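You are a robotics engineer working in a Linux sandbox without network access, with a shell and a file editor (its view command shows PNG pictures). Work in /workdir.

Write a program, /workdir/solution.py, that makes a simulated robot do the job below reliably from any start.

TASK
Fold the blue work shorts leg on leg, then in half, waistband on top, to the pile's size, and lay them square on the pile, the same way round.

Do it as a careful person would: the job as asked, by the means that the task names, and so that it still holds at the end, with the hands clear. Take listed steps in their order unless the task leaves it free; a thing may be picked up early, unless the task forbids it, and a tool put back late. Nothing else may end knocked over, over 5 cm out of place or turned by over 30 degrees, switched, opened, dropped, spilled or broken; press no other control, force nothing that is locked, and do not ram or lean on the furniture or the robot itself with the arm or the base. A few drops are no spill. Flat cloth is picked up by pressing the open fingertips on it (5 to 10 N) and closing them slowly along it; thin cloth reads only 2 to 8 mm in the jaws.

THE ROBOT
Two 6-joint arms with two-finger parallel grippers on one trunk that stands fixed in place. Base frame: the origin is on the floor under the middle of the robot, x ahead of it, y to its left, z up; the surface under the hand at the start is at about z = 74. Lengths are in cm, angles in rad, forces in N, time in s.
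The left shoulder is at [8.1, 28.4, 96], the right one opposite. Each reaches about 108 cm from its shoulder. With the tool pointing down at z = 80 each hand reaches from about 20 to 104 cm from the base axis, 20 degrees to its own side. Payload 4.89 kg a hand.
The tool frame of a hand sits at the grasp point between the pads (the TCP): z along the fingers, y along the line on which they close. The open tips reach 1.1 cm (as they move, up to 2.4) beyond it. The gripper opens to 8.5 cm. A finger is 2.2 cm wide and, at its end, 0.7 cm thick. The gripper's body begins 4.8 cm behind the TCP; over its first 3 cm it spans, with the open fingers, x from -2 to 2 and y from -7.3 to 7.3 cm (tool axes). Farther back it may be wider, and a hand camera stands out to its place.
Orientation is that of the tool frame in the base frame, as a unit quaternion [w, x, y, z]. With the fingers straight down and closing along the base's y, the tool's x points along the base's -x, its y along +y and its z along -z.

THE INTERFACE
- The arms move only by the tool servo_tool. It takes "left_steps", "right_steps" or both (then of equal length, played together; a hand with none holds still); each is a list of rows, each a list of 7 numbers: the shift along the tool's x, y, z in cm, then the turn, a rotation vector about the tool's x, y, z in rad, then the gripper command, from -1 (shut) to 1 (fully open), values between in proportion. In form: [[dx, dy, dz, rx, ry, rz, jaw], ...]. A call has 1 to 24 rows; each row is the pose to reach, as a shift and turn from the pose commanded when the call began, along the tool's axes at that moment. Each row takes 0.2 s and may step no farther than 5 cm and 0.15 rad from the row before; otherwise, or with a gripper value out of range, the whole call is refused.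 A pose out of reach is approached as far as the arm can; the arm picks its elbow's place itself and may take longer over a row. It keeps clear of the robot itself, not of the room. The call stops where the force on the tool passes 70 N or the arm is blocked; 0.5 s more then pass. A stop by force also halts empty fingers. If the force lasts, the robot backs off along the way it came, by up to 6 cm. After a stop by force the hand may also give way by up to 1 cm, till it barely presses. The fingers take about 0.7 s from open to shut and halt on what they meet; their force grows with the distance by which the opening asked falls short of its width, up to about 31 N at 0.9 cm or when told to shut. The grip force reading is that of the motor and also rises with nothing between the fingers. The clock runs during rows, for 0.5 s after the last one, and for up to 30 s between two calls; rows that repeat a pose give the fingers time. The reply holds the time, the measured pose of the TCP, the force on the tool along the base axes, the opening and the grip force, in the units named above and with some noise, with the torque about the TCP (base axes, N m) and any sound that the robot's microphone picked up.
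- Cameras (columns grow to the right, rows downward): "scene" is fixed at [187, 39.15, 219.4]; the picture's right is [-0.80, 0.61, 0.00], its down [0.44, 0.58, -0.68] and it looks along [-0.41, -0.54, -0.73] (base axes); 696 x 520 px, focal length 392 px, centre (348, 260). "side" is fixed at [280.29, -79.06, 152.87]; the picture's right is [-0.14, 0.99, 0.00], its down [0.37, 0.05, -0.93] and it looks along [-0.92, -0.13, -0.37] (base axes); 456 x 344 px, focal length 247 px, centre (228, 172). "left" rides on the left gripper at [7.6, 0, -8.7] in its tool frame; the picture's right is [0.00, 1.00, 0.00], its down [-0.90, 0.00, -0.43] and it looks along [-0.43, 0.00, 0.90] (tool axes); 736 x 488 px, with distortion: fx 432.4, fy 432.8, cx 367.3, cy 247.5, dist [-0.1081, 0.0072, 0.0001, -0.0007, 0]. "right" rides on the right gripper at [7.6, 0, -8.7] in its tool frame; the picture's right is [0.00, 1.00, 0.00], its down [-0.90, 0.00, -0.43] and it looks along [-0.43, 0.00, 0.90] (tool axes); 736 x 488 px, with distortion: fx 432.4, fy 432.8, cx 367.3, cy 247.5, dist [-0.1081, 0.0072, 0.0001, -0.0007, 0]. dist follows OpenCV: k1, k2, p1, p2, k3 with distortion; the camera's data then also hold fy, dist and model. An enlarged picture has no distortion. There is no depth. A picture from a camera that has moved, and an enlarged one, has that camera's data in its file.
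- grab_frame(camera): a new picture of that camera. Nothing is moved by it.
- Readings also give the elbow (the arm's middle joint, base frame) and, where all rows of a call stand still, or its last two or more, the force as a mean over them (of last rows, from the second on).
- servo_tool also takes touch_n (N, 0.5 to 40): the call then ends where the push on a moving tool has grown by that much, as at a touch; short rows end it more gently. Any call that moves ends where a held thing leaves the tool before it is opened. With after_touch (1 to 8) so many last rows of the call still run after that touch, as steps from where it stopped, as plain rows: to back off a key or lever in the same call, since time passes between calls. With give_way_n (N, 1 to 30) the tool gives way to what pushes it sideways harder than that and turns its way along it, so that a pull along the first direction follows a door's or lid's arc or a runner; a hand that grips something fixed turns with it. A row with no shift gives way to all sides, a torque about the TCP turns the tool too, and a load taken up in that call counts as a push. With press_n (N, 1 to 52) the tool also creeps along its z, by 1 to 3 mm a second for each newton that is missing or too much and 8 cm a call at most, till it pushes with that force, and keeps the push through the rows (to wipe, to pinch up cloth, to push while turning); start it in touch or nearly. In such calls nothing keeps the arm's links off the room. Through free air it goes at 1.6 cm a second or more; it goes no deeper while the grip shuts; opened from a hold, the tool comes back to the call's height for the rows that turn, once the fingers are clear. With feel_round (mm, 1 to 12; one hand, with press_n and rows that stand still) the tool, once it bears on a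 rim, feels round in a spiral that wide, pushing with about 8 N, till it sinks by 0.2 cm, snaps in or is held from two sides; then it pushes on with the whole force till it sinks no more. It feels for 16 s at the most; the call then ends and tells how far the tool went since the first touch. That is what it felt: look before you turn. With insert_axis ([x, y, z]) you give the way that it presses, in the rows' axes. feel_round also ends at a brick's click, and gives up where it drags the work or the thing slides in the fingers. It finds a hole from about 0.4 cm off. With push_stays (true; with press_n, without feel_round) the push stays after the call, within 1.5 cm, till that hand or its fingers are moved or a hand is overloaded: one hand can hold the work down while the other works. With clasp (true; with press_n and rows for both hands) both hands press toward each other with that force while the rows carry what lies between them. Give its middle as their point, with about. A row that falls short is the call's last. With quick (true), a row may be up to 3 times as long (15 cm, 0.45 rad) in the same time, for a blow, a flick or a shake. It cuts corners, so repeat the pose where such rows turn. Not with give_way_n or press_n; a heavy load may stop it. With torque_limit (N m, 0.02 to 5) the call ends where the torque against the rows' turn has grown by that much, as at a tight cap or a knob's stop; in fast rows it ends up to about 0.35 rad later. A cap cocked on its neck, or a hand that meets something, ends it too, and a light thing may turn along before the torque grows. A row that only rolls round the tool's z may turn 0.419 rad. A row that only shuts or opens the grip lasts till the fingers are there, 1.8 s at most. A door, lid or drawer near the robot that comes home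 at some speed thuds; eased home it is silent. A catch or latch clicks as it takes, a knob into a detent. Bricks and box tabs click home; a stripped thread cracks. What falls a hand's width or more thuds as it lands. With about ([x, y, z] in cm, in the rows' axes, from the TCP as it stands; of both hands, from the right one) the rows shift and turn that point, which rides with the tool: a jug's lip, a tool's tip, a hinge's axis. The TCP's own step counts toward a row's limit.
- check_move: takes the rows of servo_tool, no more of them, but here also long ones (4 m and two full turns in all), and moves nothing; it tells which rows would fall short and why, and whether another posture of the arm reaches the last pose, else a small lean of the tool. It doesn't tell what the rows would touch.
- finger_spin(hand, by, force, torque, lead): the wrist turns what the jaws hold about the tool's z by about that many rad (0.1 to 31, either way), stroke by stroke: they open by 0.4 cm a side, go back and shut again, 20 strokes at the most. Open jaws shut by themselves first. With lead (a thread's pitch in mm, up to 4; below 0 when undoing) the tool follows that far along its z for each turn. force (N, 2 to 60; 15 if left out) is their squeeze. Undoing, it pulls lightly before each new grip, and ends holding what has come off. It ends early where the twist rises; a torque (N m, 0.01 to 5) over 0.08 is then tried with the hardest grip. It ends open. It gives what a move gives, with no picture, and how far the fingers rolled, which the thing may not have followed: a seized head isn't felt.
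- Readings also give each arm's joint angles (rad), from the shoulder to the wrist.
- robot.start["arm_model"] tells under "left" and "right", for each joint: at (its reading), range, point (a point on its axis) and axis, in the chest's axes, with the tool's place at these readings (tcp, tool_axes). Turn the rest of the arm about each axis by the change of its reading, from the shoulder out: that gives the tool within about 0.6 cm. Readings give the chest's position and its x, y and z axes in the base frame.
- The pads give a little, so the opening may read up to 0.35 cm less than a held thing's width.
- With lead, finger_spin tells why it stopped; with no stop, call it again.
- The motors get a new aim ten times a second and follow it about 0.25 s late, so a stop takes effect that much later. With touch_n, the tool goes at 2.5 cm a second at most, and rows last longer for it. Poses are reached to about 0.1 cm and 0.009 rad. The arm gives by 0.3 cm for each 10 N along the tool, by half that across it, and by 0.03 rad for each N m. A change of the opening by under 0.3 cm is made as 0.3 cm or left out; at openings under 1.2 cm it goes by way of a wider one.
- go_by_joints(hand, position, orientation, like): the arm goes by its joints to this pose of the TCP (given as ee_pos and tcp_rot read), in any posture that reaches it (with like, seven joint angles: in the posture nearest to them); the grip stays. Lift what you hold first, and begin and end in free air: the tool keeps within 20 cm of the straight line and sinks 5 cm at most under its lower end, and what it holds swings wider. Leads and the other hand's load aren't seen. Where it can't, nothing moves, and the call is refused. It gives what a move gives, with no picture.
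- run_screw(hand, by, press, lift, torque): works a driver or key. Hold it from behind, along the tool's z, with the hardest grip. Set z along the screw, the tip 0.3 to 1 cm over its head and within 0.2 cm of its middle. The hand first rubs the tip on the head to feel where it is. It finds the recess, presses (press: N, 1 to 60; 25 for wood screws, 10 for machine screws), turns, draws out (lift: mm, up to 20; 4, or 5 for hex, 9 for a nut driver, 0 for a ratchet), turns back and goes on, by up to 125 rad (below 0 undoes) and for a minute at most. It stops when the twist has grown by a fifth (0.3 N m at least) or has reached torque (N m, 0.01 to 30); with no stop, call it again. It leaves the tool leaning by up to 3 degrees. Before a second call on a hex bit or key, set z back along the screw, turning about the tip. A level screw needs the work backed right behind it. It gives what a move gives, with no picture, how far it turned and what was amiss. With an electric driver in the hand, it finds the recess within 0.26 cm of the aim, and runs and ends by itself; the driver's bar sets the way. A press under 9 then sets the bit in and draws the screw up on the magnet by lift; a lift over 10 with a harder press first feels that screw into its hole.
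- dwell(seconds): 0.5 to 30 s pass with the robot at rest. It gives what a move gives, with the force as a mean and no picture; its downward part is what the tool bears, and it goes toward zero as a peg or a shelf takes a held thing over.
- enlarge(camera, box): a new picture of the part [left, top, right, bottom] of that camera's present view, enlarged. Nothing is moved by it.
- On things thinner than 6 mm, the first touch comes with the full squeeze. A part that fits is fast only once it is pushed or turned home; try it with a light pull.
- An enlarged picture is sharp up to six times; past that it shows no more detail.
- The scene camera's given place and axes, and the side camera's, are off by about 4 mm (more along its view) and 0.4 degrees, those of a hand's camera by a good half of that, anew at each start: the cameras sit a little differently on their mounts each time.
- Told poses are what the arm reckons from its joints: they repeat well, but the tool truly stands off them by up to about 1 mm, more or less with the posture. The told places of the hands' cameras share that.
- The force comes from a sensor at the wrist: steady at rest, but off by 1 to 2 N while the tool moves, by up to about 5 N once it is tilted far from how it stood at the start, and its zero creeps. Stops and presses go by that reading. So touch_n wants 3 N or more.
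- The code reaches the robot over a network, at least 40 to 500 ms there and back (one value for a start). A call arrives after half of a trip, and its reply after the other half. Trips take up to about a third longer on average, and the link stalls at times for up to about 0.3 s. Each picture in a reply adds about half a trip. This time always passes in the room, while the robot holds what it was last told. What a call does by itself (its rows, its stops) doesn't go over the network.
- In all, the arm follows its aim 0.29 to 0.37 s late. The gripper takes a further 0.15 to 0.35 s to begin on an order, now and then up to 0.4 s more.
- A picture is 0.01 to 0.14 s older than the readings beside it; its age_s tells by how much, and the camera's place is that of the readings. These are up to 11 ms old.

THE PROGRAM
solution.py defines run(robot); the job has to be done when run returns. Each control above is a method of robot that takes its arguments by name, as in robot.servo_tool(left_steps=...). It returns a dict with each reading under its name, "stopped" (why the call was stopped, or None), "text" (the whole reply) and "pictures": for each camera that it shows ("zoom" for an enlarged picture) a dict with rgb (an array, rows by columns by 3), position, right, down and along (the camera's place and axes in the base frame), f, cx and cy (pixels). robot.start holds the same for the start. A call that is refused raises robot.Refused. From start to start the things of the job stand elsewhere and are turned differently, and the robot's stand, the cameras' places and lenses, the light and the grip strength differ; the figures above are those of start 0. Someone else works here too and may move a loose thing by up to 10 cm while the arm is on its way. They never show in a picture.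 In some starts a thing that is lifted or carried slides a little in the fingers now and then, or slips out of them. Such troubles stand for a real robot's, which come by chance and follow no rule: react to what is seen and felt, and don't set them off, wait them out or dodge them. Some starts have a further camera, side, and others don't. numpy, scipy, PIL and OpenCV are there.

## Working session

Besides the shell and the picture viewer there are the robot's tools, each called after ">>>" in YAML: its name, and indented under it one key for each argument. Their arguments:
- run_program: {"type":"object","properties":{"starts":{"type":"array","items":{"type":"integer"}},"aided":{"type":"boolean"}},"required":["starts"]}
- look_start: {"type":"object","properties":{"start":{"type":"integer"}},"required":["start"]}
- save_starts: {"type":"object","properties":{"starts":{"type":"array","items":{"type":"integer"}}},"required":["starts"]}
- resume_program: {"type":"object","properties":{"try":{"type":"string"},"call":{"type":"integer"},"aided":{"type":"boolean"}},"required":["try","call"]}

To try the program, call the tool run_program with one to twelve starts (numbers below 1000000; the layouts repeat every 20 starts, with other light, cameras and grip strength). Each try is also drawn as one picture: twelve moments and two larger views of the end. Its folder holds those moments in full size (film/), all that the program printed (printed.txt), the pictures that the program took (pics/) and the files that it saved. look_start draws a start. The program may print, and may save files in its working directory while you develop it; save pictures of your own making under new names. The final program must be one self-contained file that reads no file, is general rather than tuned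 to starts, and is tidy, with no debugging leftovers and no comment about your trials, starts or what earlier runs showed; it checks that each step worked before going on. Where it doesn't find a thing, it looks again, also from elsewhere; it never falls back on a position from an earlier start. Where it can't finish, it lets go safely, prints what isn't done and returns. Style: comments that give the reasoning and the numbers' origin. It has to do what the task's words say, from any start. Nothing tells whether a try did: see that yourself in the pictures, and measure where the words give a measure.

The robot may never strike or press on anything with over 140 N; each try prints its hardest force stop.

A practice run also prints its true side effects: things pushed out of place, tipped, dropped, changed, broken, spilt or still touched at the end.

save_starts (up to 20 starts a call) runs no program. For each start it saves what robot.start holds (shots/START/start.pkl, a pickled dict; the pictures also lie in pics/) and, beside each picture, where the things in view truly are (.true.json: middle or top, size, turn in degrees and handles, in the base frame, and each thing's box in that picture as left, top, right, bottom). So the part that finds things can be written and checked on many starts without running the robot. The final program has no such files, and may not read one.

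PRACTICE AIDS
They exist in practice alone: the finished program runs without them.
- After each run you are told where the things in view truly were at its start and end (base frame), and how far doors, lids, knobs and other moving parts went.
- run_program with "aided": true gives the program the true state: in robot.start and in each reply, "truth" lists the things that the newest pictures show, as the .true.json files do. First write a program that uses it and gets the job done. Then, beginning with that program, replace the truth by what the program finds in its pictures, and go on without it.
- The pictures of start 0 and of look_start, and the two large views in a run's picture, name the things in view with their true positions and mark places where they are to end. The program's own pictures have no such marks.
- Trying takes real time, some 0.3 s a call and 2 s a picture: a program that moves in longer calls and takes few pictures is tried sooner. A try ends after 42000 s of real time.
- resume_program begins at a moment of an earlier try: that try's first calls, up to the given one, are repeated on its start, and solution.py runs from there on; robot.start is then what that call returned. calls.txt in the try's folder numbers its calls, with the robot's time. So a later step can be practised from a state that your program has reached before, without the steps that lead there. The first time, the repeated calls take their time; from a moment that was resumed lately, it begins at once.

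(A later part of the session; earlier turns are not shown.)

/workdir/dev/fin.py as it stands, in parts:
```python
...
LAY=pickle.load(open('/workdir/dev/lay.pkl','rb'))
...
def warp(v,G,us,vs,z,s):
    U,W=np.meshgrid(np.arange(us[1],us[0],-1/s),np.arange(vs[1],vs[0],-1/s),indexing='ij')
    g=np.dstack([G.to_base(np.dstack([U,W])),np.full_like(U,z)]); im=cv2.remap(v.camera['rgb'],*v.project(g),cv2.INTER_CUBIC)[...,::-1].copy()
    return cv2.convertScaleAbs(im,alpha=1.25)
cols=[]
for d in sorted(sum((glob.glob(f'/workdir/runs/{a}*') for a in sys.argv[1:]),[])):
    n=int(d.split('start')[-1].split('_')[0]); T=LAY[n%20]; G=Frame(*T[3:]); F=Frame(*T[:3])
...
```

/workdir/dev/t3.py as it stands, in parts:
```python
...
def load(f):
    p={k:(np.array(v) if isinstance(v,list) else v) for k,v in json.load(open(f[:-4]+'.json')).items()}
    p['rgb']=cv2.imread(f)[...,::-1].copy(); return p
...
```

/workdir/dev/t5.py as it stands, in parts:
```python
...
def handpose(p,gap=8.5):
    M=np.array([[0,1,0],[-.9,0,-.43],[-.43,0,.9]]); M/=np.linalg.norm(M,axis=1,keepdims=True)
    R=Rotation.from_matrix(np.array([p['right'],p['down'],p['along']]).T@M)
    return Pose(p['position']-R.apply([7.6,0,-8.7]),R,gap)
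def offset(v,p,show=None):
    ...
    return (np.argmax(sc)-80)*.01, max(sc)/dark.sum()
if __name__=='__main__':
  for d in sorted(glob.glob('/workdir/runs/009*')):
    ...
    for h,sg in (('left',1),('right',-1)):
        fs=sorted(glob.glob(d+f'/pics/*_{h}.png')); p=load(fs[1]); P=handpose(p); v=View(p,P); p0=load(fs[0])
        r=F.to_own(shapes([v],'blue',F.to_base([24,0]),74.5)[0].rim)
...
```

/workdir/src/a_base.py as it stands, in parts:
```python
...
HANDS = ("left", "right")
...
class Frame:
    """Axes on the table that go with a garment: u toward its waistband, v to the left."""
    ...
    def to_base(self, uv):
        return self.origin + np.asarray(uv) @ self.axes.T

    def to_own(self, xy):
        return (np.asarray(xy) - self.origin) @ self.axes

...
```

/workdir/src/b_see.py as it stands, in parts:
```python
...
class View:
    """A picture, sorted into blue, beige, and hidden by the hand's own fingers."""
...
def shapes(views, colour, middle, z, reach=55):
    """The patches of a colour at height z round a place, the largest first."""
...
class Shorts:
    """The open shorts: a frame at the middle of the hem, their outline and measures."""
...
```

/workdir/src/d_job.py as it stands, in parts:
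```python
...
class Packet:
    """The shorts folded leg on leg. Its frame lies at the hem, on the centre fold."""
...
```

```bash
cd /workdir && python3 dev/fin.py 010; cut -c1-230 runs/010_start48/log.txt; echo; cut -c1-230 runs/010_start10/log.txt; echo;  cut -c1-230 runs/010_start42/log.txt
```

```text
010_start42 out near -0.3 far 0.3 left 1.1 right -1.6 size 27.8 x 31.2
010_start46 out near 0.8 far -0.2 left 0.3 right -0.5 size 28.4 x 31.5
010_start56 out near -0.0 far -0.3 left 1.1 right -2.0 size 27.5 x 30.8
010_start58 out near 0.4 far -0.8 left 0.3 right -0.0 size 27.3 x 32.0
find_shorts [25.07  0.13] 0.0 L47.5 hw31.4 skew0.16
[press] t=19.3  off=2.8 | [40.31, -51.82, 84.75] F=[0.7, -1.4, 1.1] w=0.0
[press] t=24.8  off=1.8 | [40.33, -51.82, 82.92] F=[-0.3, -0.7, 0.8] w=0.0
[press] t=30.4  off=2.9 | [40.28, -51.78, 79.98] F=[0.4, -0.9, 0.5] w=0.0
[let_go] t=32.4  off=0.2 | [43.34, 16.26, 122.04] F=[-0.1, 0.5, -0.2] w=8.52 | [40.25, -51.78, 86.03] F=[0.0, -0.2, 0.0] w=3.99
camera errors {'left': array([0.07]), 'right': array([-0.12, -0.11, -0.09, -0.1 ])}
  TRUTH end [[25.0, 31.7, 74.7], [25.0, -31.7, 74.7], [73.0, -19.8, 74.7], [72.9, 19.5, 75.1]] neck [73.0, 0.0, 74.2] top 75.8
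  PILE [41.3, -53.7, 76.4] -88.0

find_shorts [23.05  7.71] -2.3 L47.1 hw31.1 skew0.19
[press] t=21.5  off=4.5 | [39.88, -54.34, 83.14] F=[-0.3, 0.3, 0.1] w=0.0
[press] t=27.3  off=3.7 | [39.9, -54.34, 79.47] F=[-0.9, 1.0, 4.3] w=0.0
find_pile [ 27.56 -40.21] -1.6 L27.2 W30.1 top77.07 True
choose {'left': (8, 20), 'right': (16, 35)} 2.3 cpu 0.3 
[fold_legs] t=33.3  off=0.1 | [60.5, -14.8, 80.01] F=[0.1, -0.6, 0.5] w=3.36 | [25.17, -22.19, 80.08] F=[0.1, 0.1, 0.5] w=3.4
lies_as_seen (True, [172, 246])
near_edges {'left': -22.25, 'right': -30.96}
[fold_legs] t=41.4  off=0.1 | [62.15, 26.89, 80.03] F=[0.1, -0.3, 0.0] w=3.36 | [27.41, 37.05, 80.16] F=[0.2, -0.2, 0.7] w=3.4
lies_as_seen (True, [200, 266])
near_edges {'left': 22.29, 'right': 30.96}
[fold_legs] t=43.8  off=0.1 | [62.18, 26.89, 77.07] F=[0.9, -0.4, 0.1] w=3.36 | [27.55, 37.1, 77.17] F=[-0.1, 0.1, 0.7] w=3.4
[press] t=45.8  off=0.7 | [62.12, 26.9, 76.59] F=[1.0, -0.2, 7.5] w=3.4 | [27.44, 37.07, 76.67] F=[1.2, 0.8, 7.6] w=3.4
lies_as_seen (True, [173, 199])
[pinch] t=49.6  off=0.1 | [62.39, 25.44, 76.72] F=[-0.9, 2.2, 6.2] w=0.4 | [27.55, 35.62, 76.72] F=[1.0, 1.7, 5.8] w=0.48
[fold_legs] t=55.4  off=0.2 | [60.73, -13.51, 78.4] F=[-4.4, -1.7, 1.0] w=0.36 | [25.34, -20.74, 78.34] F=[5.0, 1.9, 0.6] w=0.44
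  TRUTH fold_legs [[22.9, -18.5, 75.7], [21.8, -24.2, 74.3], [70.1, -13.6, 74.3], [69.1, -15.1, 75.4]] neck [70.4, 4.3, 76.3] top 78.6
  PILE [41.3, -56.5, 76.4] -91.0
[fold_legs] t=59.3  off=0.2 | [60.72, -17.88, 82.4] F=[0.3, -0.5, -0.6] w=2.48 | [25.01, -25.33, 82.27] F=[0.0, 0.6, -0.4] w=2.56
  TRUTH fold_legs [[22.3, -23.4, 76.2], [21.8, -24.2, 74.2], [70.1, -13.6, 74.2], [69.0, -15.2, 75.1]] neck [70.4, 4.2, 76.2] top 77.3
  PILE [41.3, -56.5, 76.4] -91.0
[let_go] t=67.0  off=0.1 | [53.89, 28.47, 121.96] F=[0.3, -0.5, 0.0] w=8.52 | [43.58, -5.15, 122.0] F=[0.0, 0.2, -0.3] w=8.52
camera errors {'left': array([0.42]), 'right': array([0.26, 0.03, 0.23, 0.28, 0.23])}
  TRUTH end [[22.3, -23.4, 76.2], [21.8, -24.2, 74.2], [70.1, -13.6, 74.2], [69.0, -15.2, 75.1]] neck [70.4, 4.2, 76.2] top 77.3

find_shorts [25.18  0.09] -0.0 L47.5 hw31.4 skew0.06
[press] t=23.4  off=4.5 | [41.04, -49.99, 82.99] F=[0.4, 0.1, 0.3] w=0.0
[press] t=29.2  off=3.6 | [41.01, -49.93, 79.42] F=[-1.3, 1.2, 5.0] w=0.0
find_pile [ 28.42 -36.08] -0.4 L27.2 W30.2 top77.02 True
choose {'left': (0, 20), 'right': (16, 35)} 2.2 cpu 0.3 
[fold_legs] t=35.4  off=0.1 | [64.57, -21.18, 79.89] F=[0.4, -0.1, 0.1] w=3.38 | [28.34, -29.93, 80.12] F=[0.6, 0.2, 0.4] w=3.38
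lies_as_seen (True, [215, 240])
near_edges {'left': -22.63, 'right': -31.2}
[fold_legs] t=44.0  off=0.1 | [64.59, 21.07, 79.94] F=[1.0, -0.7, 0.5] w=3.38 | [28.44, 29.85, 80.09] F=[0.4, -0.8, 0.1] w=3.38
lies_as_seen (True, [216, 242])
near_edges {'left': 22.45, 'right': 31.2}
[fold_legs] t=46.7  off=0.0 | [64.51, 21.15, 76.95] F=[0.8, -0.2, -0.2] w=3.38 | [28.43, 29.83, 77.18] F=[0.5, -0.2, 0.3] w=3.38
[press] t=48.7  off=0.8 | [64.55, 21.14, 76.52] F=[-1.0, -0.1, 8.4] w=3.5 | [28.31, 29.87, 76.6] F=[1.0, -0.4, 7.5] w=3.46
lies_as_seen (True, [148, 186])
[pinch] t=52.7  off=0.1 | [64.94, 19.82, 76.67] F=[-1.9, 2.2, 7.4] w=0.61 | [28.48, 28.44, 76.72] F=[1.8, 1.2, 6.3] w=0.61
[fold_legs] t=58.5  off=0.2 | [64.91, -20.27, 78.37] F=[-1.7, -0.6, -0.7] w=0.15 | [28.42, -28.57, 78.27] F=[2.6, 1.3, 0.1] w=0.46
  TRUTH fold_legs [[26.0, -27.5, 75.3], [25.1, -31.8, 74.3], [73.0, -19.7, 74.4], [71.1, -18.9, 76.6]] neck [72.8, -0.8, 76.1] top 78.0
  PILE [42.0, -51.9, 76.4] -90.0
[fold_legs] t=62.0  off=0.1 | [64.89, -24.76, 82.38] F=[0.8, -0.1, -0.6] w=2.47 | [28.36, -33.18, 82.24] F=[0.3, -0.1, 0.0] w=2.51
  TRUTH fold_legs [[25.5, -30.8, 76.2], [25.1, -31.8, 74.2], [73.0, -19.7, 74.4], [71.4, -19.4, 76.4]] neck [72.7, -0.9, 76.1] top 77.3
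  PILE [42.0, -51.9, 76.4] -90.0
find_packet [25.46 -1.19] 0.3 err1.13 right-26.86 -29.84
find_pile [ 28.43 -36.11] -0.3 L27.2 W30.1 top77.02 True
choose {'left': (40, -5, 0), 'right': (40, 25, 4)} 2.5 cpu 0.6 
[fold_onto_pile] t=81.0  off=0.1 | [46.42, -4.95, 89.52] F=[0.9, 0.3, -0.6] w=6.04 | [46.49, -24.97, 89.45] F=[-0.3, 2.0, 0.7] w=6.04
lies_as_seen (True, [569, 431])
[fold_onto_pile] t=84.5  off=0.1 | [46.5, -5.01, 77.38] F=[1.2, -0.6, -0.1] w=6.04 | [46.56, -25.13, 77.42] F=[-0.1, 2.1, 0.4] w=6.04
[press] t=86.5  off=1.1 | [46.53, -4.99, 76.5] F=[0.1, 0.3, 11.3] w=6.12 | [46.58, -25.17, 76.61] F=[0.3, 1.8, 2.6] w=6.04
[press] t=89.2  off=0.1 | [46.52, -4.98, 76.53] F=[0.6, 0.0, 7.7] w=6.0 | [46.6, -25.17, 76.51] F=[-0.7, 2.1, 7.2] w=6.08
[pinch] t=94.5  off=0.1 | [46.52, -4.6, 76.94] F=[2.9, -1.6, 7.0] w=1.06 | [46.58, -25.49, 76.9] F=[1.0, 3.2, 7.0] w=1.06
[carry] t=97.8  off=0.1 | [46.47, -4.6, 105.73] F=[1.4, -0.5, -2.2] w=0.68 | [46.49, -25.48, 105.79] F=[-0.5, 2.4, -1.0] w=0.72
  TRUTH carry [[40.7, -29.7, 85.3], [44.4, -31.0, 82.6], [45.8, -20.2, 78.1], [49.7, -19.9, 80.2]] neck [51.5, -4.0, 79.4] top 105.9
  PILE [42.0, -51.9, 76.4] -90.0
[carry] t=103.3  off=0.0 | [55.2, -39.76, 105.84] F=[0.9, -0.9, -2.5] w=0.65 | [55.12, -60.62, 105.85] F=[-0.7, 3.1, -0.5] w=0.72
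  TRUTH carry [[51.7, -64.1, 84.8], [54.9, -66.3, 82.8], [57.3, -55.3, 78.4], [61.0, -55.0, 81.1]] neck [63.8, -39.8, 80.5] top 106.0
[carry] t=110.9  off=0.1 | [31.85, -39.57, 81.66] F=[3.7, -1.0, 2.3] w=0.53 | [30.43, -60.46, 81.36] F=[0.3, 3.1, 0.7] w=0.72
  TRUTH carry [[48.9, -66.1, 77.0], [51.0, -66.4, 77.6], [56.5, -54.7, 77.4], [55.3, -54.3, 80.5]] neck [55.6, -36.3, 79.8] top 81.7
  PILE [42.0, -51.9, 76.4] -90.0
[fold_onto_pile] t=115.7  off=0.1 | [36.87, -39.57, 86.58] F=[0.7, 0.4, -0.4] w=3.53 | [32.22, -60.46, 86.39] F=[-0.5, 2.6, 0.6] w=3.53
  TRUTH fold_onto_pile [[48.9, -66.1, 77.0], [50.9, -66.4, 77.6], [56.5, -54.8, 77.3], [55.4, -54.6, 80.1]] neck [55.8, -36.0, 79.3] top 81.0
  PILE [42.0, -51.9, 76.4] -90.0
[inspect] t=120.2  off=0.1 | [58.87, -9.6, 106.58] F=[1.0, -0.6, -1.3] w=8.51 | [44.19, -60.5, 108.37] F=[-0.4, 2.7, 0.2] w=8.51
camera errors {'left': array([0.05]), 'right': array([ 0.21,  0.21, -0.16,  0.23,  0.19,  0.28,  0.18,  0.23,  0.2 ])}
  TRUTH end [[48.9, -66.1, 77.0], [50.9, -66.4, 77.6], [56.5, -54.8, 77.3], [55.4, -54.6, 80.1]] neck [55.8, -36.0, 79.3] top 81.0
  PILE [42.0, -51.9, 76.4] -90.0
```

View /workdir/dev/a.png

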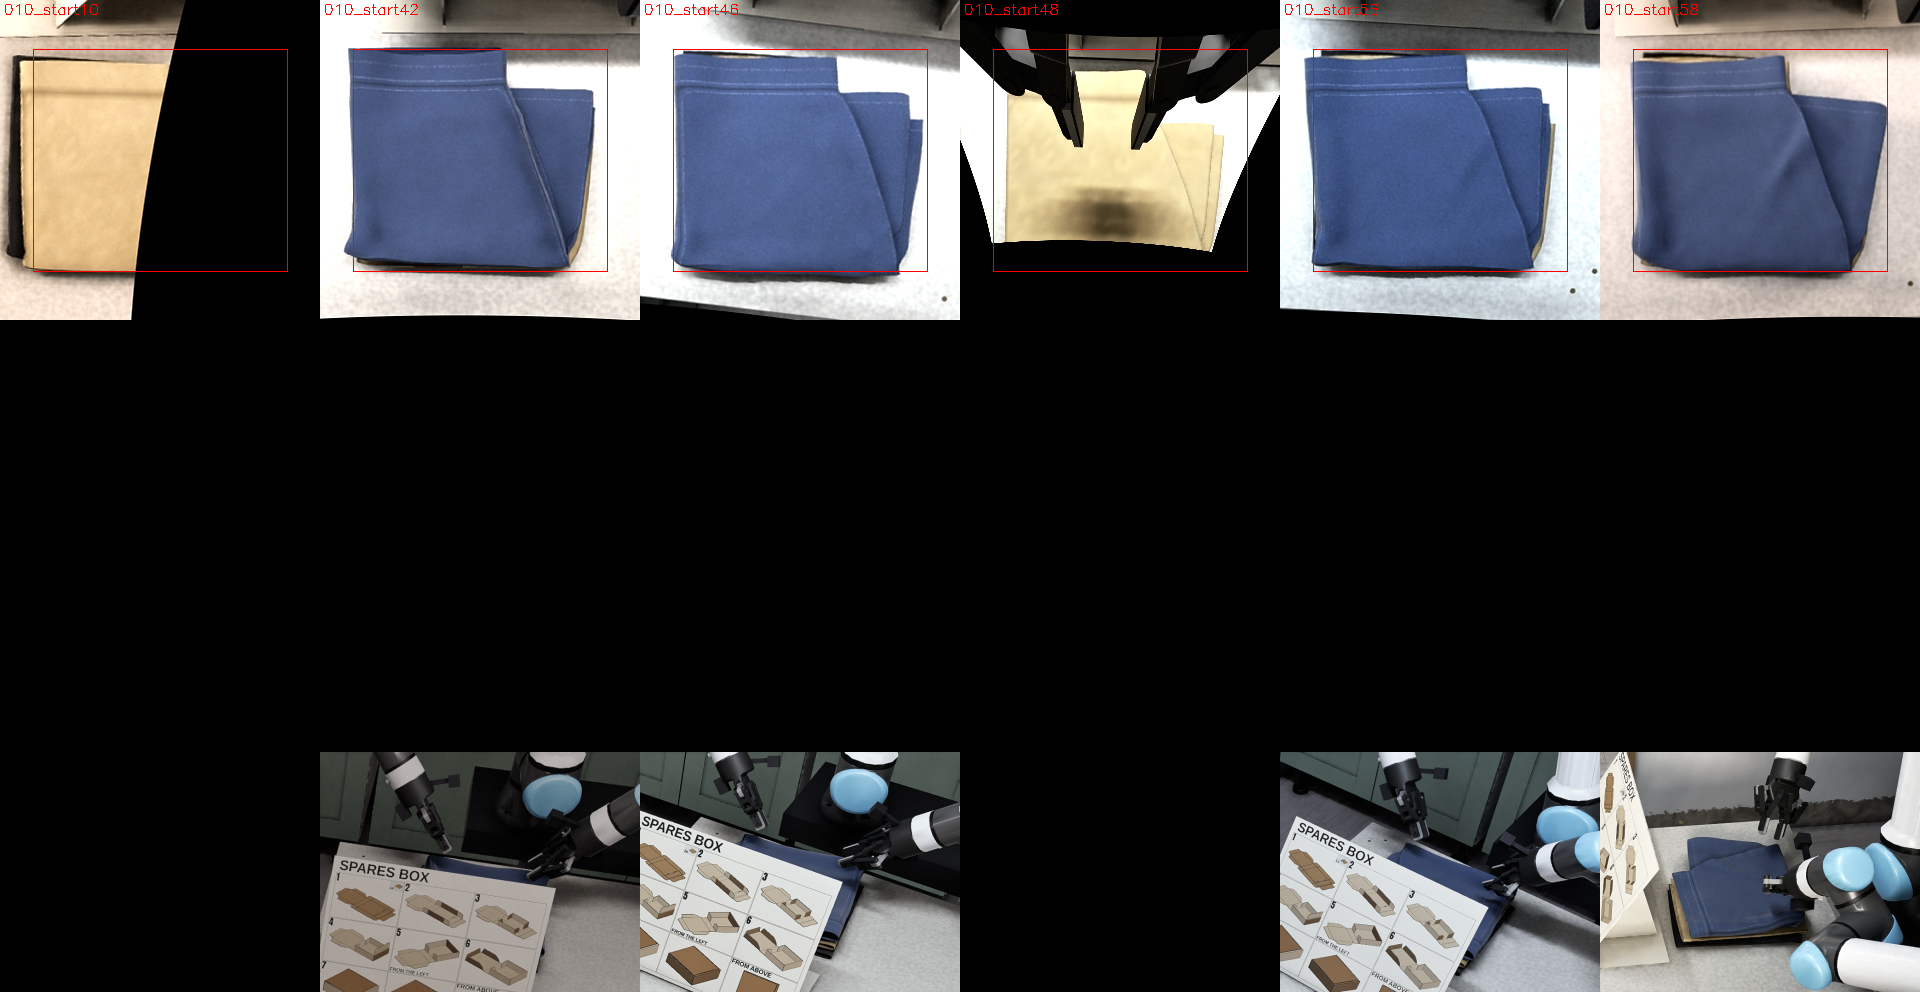

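```bash
cd /workdir && for n in 56 46 58; do echo == $n; grep -E "press|pinch|fold_legs|near_e|find_" runs/010_start$n/log.txt | cut -c1-200; done; ls runs/010_start10/pics | grep png | tr '\n' ' '; ls runs/010_start42/pics | grep png | tr '\n' ' '
```

```text
== 56
find_shorts [24.95 -0.06] -0.2 L47.8 hw31.4 skew0.10
[press] t=22.2  off=3.1 | [40.0, -56.79, 84.48] F=[0.6, 0.0, 0.4] w=0.0
[press] t=28.0  off=4.0 | [40.01, -56.77, 80.48] F=[0.1, -0.8, 0.7] w=0.0
[press] t=33.8  off=1.0 | [40.01, -56.75, 79.46] F=[-0.4, 0.7, 6.3] w=0.0
find_pile [ 26.67 -43.64] 2.8 L27.1 W29.9 top77.06 True
[fold_legs] t=39.6  off=0.1 | [64.56, -21.61, 79.91] F=[-0.5, 0.0, -0.2] w=3.39 | [28.12, -30.24, 80.19] F=[0.7, 0.0, 0.6] w=3.39
near_edges {'left': -22.45, 'right': -31.23}
[fold_legs] t=47.7  off=0.1 | [64.74, 20.98, 79.92] F=[-0.2, -0.6, 0.1] w=3.39 | [28.32, 29.84, 80.21] F=[-0.4, -0.4, 0.8] w=3.39
near_edges {'left': 22.75, 'right': 31.34}
[fold_legs] t=50.3  off=0.1 | [64.65, 21.19, 76.93] F=[-0.4, -0.5, 0.5] w=3.39 | [28.31, 29.85, 77.11] F=[0.1, 0.0, 0.8] w=3.39
[press] t=52.3  off=0.7 | [64.66, 21.13, 76.54] F=[-1.8, -0.3, 7.4] w=3.43 | [28.17, 29.84, 76.61] F=[2.0, -1.2, 7.1] w=3.43
[pinch] t=56.3  off=0.1 | [65.03, 19.79, 76.66] F=[-2.9, 1.3, 7.7] w=0.38 | [28.35, 28.36, 76.77] F=[2.4, 0.8, 6.5] w=0.45
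[fold_legs] t=62.1  off=0.3 | [64.71, -20.38, 78.28] F=[-4.4, -0.3, 0.5] w=0.35 | [28.26, -28.66, 78.4] F=[4.5, 2.1, 0.7] w=0.38
  TRUTH fold_legs [[26.0, -27.5, 75.4], [25.1, -31.7, 74.3], [73.0, -19.7, 74.3], [72.2, -20.6, 75.3]] neck [72.8, -1.5, 76.1] top 78.4
[fold_legs] t=66.0  off=0.2 | [64.84, -24.72, 82.24] F=[-0.3, -0.4, -0.7] w=2.55 | [28.05, -33.27, 82.35] F=[-0.2, 0.2, -0.6] w=2.48
  TRUTH fold_legs [[25.6, -31.1, 76.1], [25.2, -31.8, 74.2], [73.0, -19.6, 74.3], [72.1, -20.8, 75.3]] neck [72.8, -1.6, 76.2] top 76.9
find_packet [25.71 -1.26] 0.0 err0.98 right-26.68 -30.15
find_pile [ 26.68 -43.66] 2.7 L27.1 W29.9 top77.06 True
[press] t=91.1  off=1.2 | [47.12, -5.08, 76.5] F=[-1.0, -2.6, 10.8] w=6.09 | [47.11, -25.05, 76.43] F=[-0.3, 1.7, 6.2] w=6.05
[pinch] t=95.6  off=0.1 | [47.16, -4.86, 76.93] F=[-1.9, -5.6, 7.8] w=0.66 | [47.11, -25.38, 76.81] F=[-1.0, 2.1, 8.6] w=0.77
== 46
find_shorts [27.85 15.08] 3.7 L47.5 hw31.4 skew0.11
[press] t=19.4  off=4.5 | [39.17, -44.52, 82.97] F=[0.1, -0.1, 0.2] w=0.0
[press] t=25.0  off=3.5 | [39.18, -44.51, 79.48] F=[-0.9, 0.0, 5.5] w=0.0
find_pile [ 24.94 -32.18] 6.5 L27.3 W30.1 top77.08 True
[fold_legs] t=30.9  off=0.1 | [69.22, -3.92, 80.03] F=[0.3, -0.3, 0.4] w=3.36 | [32.69, -14.86, 80.05] F=[0.0, -0.6, 0.3] w=3.39
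near_edges {'left': -22.63, 'right': -31.36}
[fold_legs] t=38.4  off=0.1 | [66.43, 38.94, 80.11] F=[0.1, -0.4, 0.2] w=3.36 | [28.94, 44.96, 80.11] F=[-0.1, -0.9, -0.5] w=3.39
near_edges {'left': 22.73, 'right': 31.31}
[fold_legs] t=40.6  off=0.1 | [66.37, 39.14, 77.01] F=[0.2, -0.1, 0.3] w=3.36 | [28.92, 45.06, 77.11] F=[-0.1, -0.2, 0.0] w=3.39
[press] t=42.4  off=0.7 | [66.45, 39.2, 76.65] F=[-1.1, -0.4, 6.2] w=3.39 | [28.92, 45.04, 76.55] F=[0.8, -0.9, 7.8] w=3.48
[pinch] t=45.7  off=0.1 | [66.97, 37.81, 76.75] F=[-1.2, 1.4, 5.1] w=0.39 | [29.25, 43.7, 76.71] F=[-0.3, 0.4, 7.8] w=0.6
[fold_legs] t=51.3  off=0.2 | [69.49, -2.83, 78.39] F=[-2.6, -0.4, 0.5] w=0.39 | [32.84, -13.56, 78.24] F=[2.1, 1.2, -0.4] w=0.48
  TRUTH fold_legs [[30.8, -12.4, 75.2], [30.3, -16.4, 74.3], [77.3, -1.3, 74.2], [77.0, -2.8, 75.2]] neck [75.9, 16.4, 76.4] top 78.0
[fold_legs] t=54.2  off=0.1 | [69.82, -7.18, 82.4] F=[0.8, -0.5, -0.3] w=2.49 | [33.11, -18.11, 82.15] F=[-0.2, 0.3, -0.7] w=2.49
  TRUTH fold_legs [[30.8, -16.2, 76.1], [30.3, -16.4, 74.2], [77.3, -1.2, 74.2], [77.0, -2.7, 74.9]] neck [75.9, 16.5, 76.3] top 76.8
find_packet [28.78 13.71] 4.1 err0.72 right-27.10 -30.26
find_pile [ 24.92 -32.21] 6.6 L27.3 W30.1 top77.08 True
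[press] t=76.6  off=1.2 | [49.99, 11.61, 76.38] F=[1.9, 0.1, 8.7] w=6.12 | [51.35, -9.01, 76.87] F=[-0.5, -1.7, 1.7] w=6.0
[press] t=78.3  off=0.3 | [49.95, 11.61, 76.39] F=[2.3, 0.6, 7.3] w=6.09 | [51.39, -9.06, 76.55] F=[-0.8, -0.6, 5.5] w=6.0
[pinch] t=82.3  off=0.1 | [49.92, 11.98, 76.8] F=[2.0, -0.7, 7.6] w=1.08 | [51.43, -9.44, 76.97] F=[1.3, 0.2, 8.9] w=0.72
== 58
find_shorts [27.55  3.15] 0.8 L48.0 hw31.5 skew0.25
[press] t=20.8  off=4.4 | [45.44, -56.19, 83.17] F=[-0.2, -0.1, 0.4] w=0.0
[press] t=26.5  off=3.7 | [45.45, -56.2, 79.44] F=[-0.7, -0.1, 4.7] w=0.0
find_pile [ 33.3  -41.89] -2.4 L27.2 W30.0 top77.04 True
[fold_legs] t=32.4  off=0.1 | [67.69, -17.61, 79.94] F=[0.2, 0.2, 0.8] w=3.39 | [31.0, -27.16, 79.95] F=[-0.2, 0.1, 0.2] w=3.39
near_edges {'left': -22.32, 'right': -31.19}
[fold_legs] t=39.8  off=0.1 | [67.11, 24.65, 79.93] F=[0.3, -0.1, -0.9] w=3.39 | [30.2, 33.32, 80.05] F=[-0.3, -0.4, 0.4] w=3.39
near_edges {'left': 22.64, 'right': 31.54}
[fold_legs] t=41.8  off=0.1 | [67.13, 25.02, 77.01] F=[-0.2, 0.1, -0.1] w=3.39 | [30.19, 33.18, 77.07] F=[-0.3, -0.1, 0.5] w=3.39
[press] t=43.7  off=0.7 | [67.18, 24.92, 76.53] F=[-2.3, 0.1, 7.1] w=3.45 | [30.08, 33.24, 76.59] F=[1.0, -0.4, 6.8] w=3.45
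[pinch] t=47.1  off=0.1 | [67.56, 23.62, 76.68] F=[-1.6, 2.6, 6.7] w=0.41 | [30.3, 31.8, 76.72] F=[0.2, 1.8, 7.1] w=0.55
[fold_legs] t=52.7  off=0.3 | [67.9, -16.47, 78.27] F=[-3.7, -0.2, 0.7] w=0.35 | [31.09, -25.38, 78.32] F=[3.2, 1.2, 0.3] w=0.52
  TRUTH fold_legs [[29.3, -24.1, 75.3], [28.4, -28.3, 74.3], [76.1, -15.6, 74.3], [75.5, -16.5, 75.3]] neck [75.7, 2.7, 76.1] top 78.6
[fold_legs] t=56.4  off=0.2 | [68.08, -20.85, 82.31] F=[-1.2, -0.3, 0.3] w=2.49 | [31.07, -29.97, 82.26] F=[-0.8, -0.1, -0.6] w=2.52
  TRUTH fold_legs [[29.5, -28.0, 76.1], [28.4, -28.3, 74.2], [76.1, -15.6, 74.3], [75.4, -16.6, 75.3]] neck [75.7, 2.7, 76.1] top 77.0
find_packet [28.25  1.88] 1.2 err0.98 right-26.53 -30.22
find_pile [ 33.29 -41.89] -2.3 L27.2 W30.1 top77.04 True
[press] t=82.7  off=1.2 | [49.79, -1.5, 76.9] F=[0.4, 0.4, 1.0] w=6.0 | [50.23, -21.29, 76.46] F=[-2.3, 0.1, 9.4] w=6.09
[press] t=84.5  off=0.4 | [49.81, -1.48, 76.55] F=[0.9, 0.0, 6.3] w=6.03 | [50.24, -21.29, 76.46] F=[-2.8, -0.3, 7.9] w=6.09
[pinch] t=94.2  off=0.1 | [49.82, -1.18, 76.96] F=[2.2, -1.8, 8.4] w=0.49 | [50.23, -21.62, 77.02] F=[-0.5, 0.4, 7.4] w=0.99
000_left.png 000_right.png 000_scene.png 000_side.png 001_scene.png 002_side.png 004_left.png 005_right.png 008_right.png 010_right.png 012_right.png 022_left.png 023_right.png 027_left.png 028_right.png 032_left.png 033_right.png 037_scene.png 039_scene.png 041_right.png 044_right.png 000_left.png 000_right.png 000_scene.png 000_side.png 001_scene.png 003_left.png 004_right.png 007_right.png 009_right.png 012_right.png 021_left.png 022_right.png 026_left.png 027_right.png 031_left.png 032_right.png 036_scene.png 038_scene.png 040_right.png 043_right.png 045_right.png 047_right.png 050_left.png 052_right.png 060_scene.png 063_scene.png 064_left.png 065_right.png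 068_scene.png 069_zoom.png 070_left.png 071_right.png 073_scene.png 074_zoom.png 078_right.png 079_right.png 
```

```bash
cd /workdir && cat > dev/pk.py <<'E'
# usage: pk.py run-prefix : the first look at the once folded packet, raw crop and fit
import sys,glob,json,pickle,cv2,numpy as np
exec(open('/workdir/dev/t5.py').read().split("if __name__")[0]); exec(open('/workdir/src/d_job.py').read())
cols=[]
for d in sorted(sum((glob.glob(f'/workdir/runs/{a}*') for a in sys.argv[1:]),[])):
    n=int(d.split('start')[-1].split('_')[0]); T=LAY[n%20]; F=Frame(*T[:3])
    P={h:[load(f) for f in sorted(glob.glob(d+f'/pics/*_{h}.png'))[1:]] for h in HANDS}
    c=[p for p in P['right'][2:] if p['position'][2]>120 and abs(F.to_own(p['position'][:2])[1]+12)<4]
    if not c: continue
    v=View(c[0],handpose(c[0])); im=warp(v,F,(-3,51),(-35,5),75,8); im[::4,40]=(0,255,255)
    S=Shorts(shapes([View(P[h][0],handpose(P[h][0])) for h in HANDS],'blue',F.to_base([24,0]),74.5)[0])
    sh=shapes([v],'blue',F.to_base([24,-15]),75)[0]; K=Packet(sh,S); print(n,f'seen {sh.seen:.2f} err {K.error:.2f}',F.to_own(K.frame.origin).round(2),round(K.frame.yaw-T[2],2))
    im2=im.copy()
    for u,w in F.to_own(sh.rim): cv2.circle(im2,(int((5-w)*8),int((51-u)*8)),0,(0,0,255))
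    cv2.putText(im,str(n),(3,14),0,.5,(0,0,255),1); cols.append(np.vstack([im,im2]) if len(sys.argv)<9 else im)
cols+=[cols[0]*0]*(-len(cols)%6 if len(cols)>6 else 0)
cv2.imwrite('/workdir/dev/a.png',np.vstack([np.hstack(cols[i:i+6]) for i in range(0,len(cols),6)]))
E
python3 dev/pk.py 010
```

```text
10 seen 1.00 err 3.03 [ 0.21 -1.17] 0.14
42 seen 1.00 err 1.19 [ 0.43 -1.01] 0.34
46 seen 1.00 err 0.72 [ 0.66 -1.62] 0.2
56 seen 1.00 err 0.99 [ 0.7  -1.24] 0.25
58 seen 1.00 err 0.96 [ 0.42 -1.58] 0.58
```

View /workdir/dev/a.png

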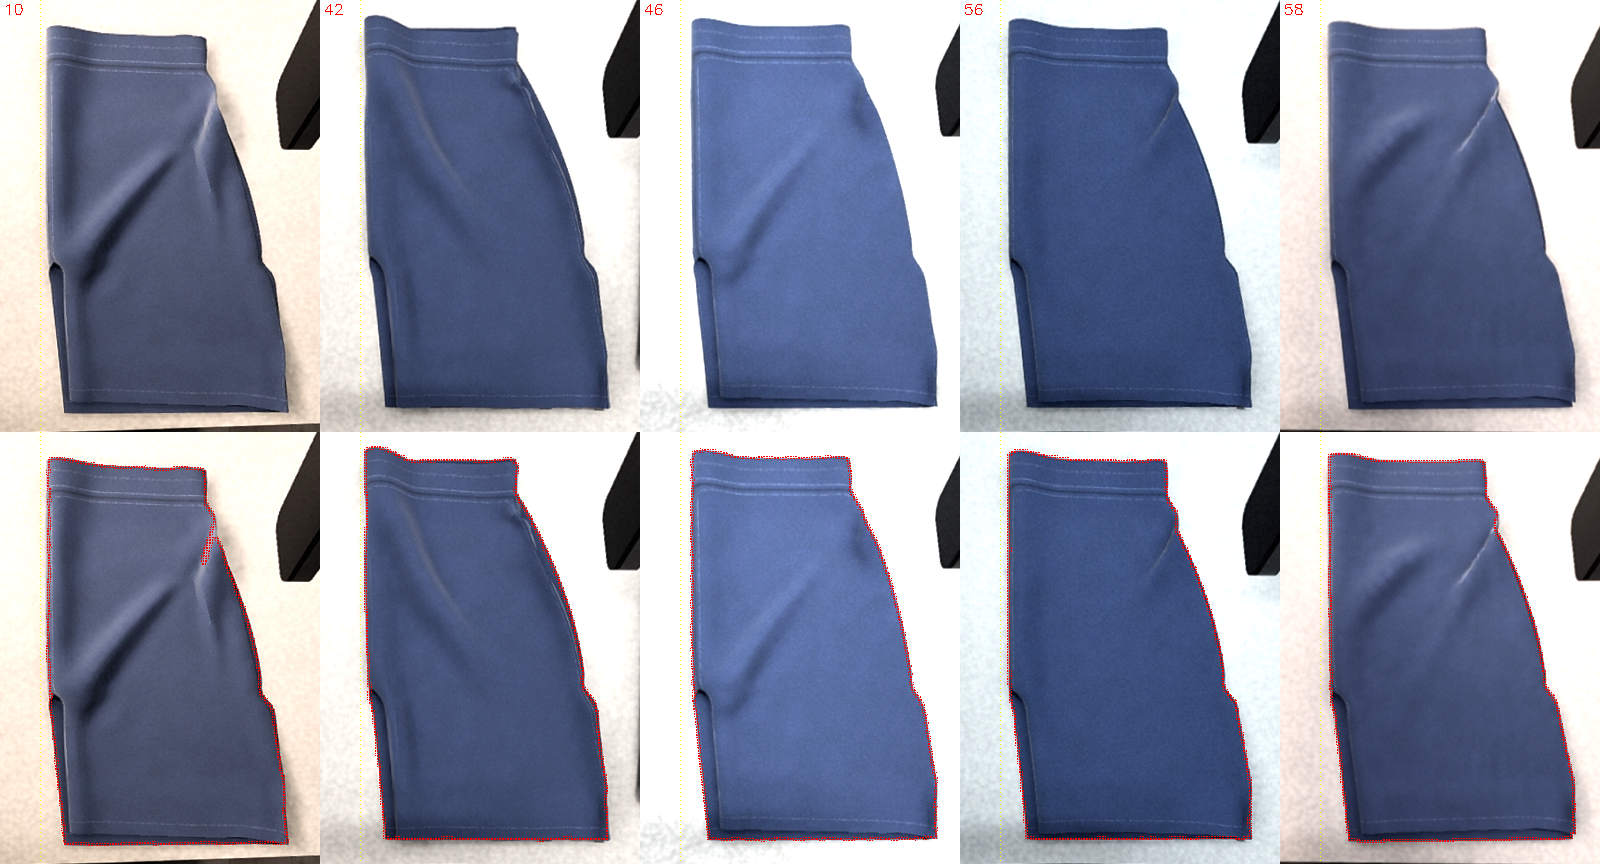

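```bash
cd /workdir && cat > dev/t6.py <<'E'
exec(open('/workdir/dev/t5.py').read().split("if __name__")[0])
ims=[]
for n in (42,58,56):
    d=f'/workdir/runs/010_start{n}'; T=LAY[n%20]; G=Frame(*T[3:]); row=[]
    for h in HANDS:
        ps=[load(f) for f in sorted(glob.glob(d+f'/pics/*_{h}.png'))]
        c=[p for p in ps if 100<handpose(p).at[2]<109 and handpose(p).at[1]<-25 and abs(p['right'][0])>.6]
        row.append(cv2.resize(c[0]['rgb'][...,::-1],(552,366)))
    ps=[load(f) for f in sorted(glob.glob(d+f'/pics/*_right.png'))][3:5]
    s=[s for s in shapes([View(p,handpose(p)) for p in ps],'beige',T[3:5],76.55,30) if s.area<1100][0]; r=G.to_own(s.rim); print(np.percentile(r,[.5,99.5],axis=0).round(2).ravel())
    ims.append(np.vstack(row))
cv2.imwrite('/workdir/dev/a.png',np.hstack(ims))
E
python3 dev/t6.py
```

```text
[-14.  -14.8  13.6  16. ]
[-14.23 -15.11  13.54  15.68]
[-14.   -14.8   13.71  15.91]
```

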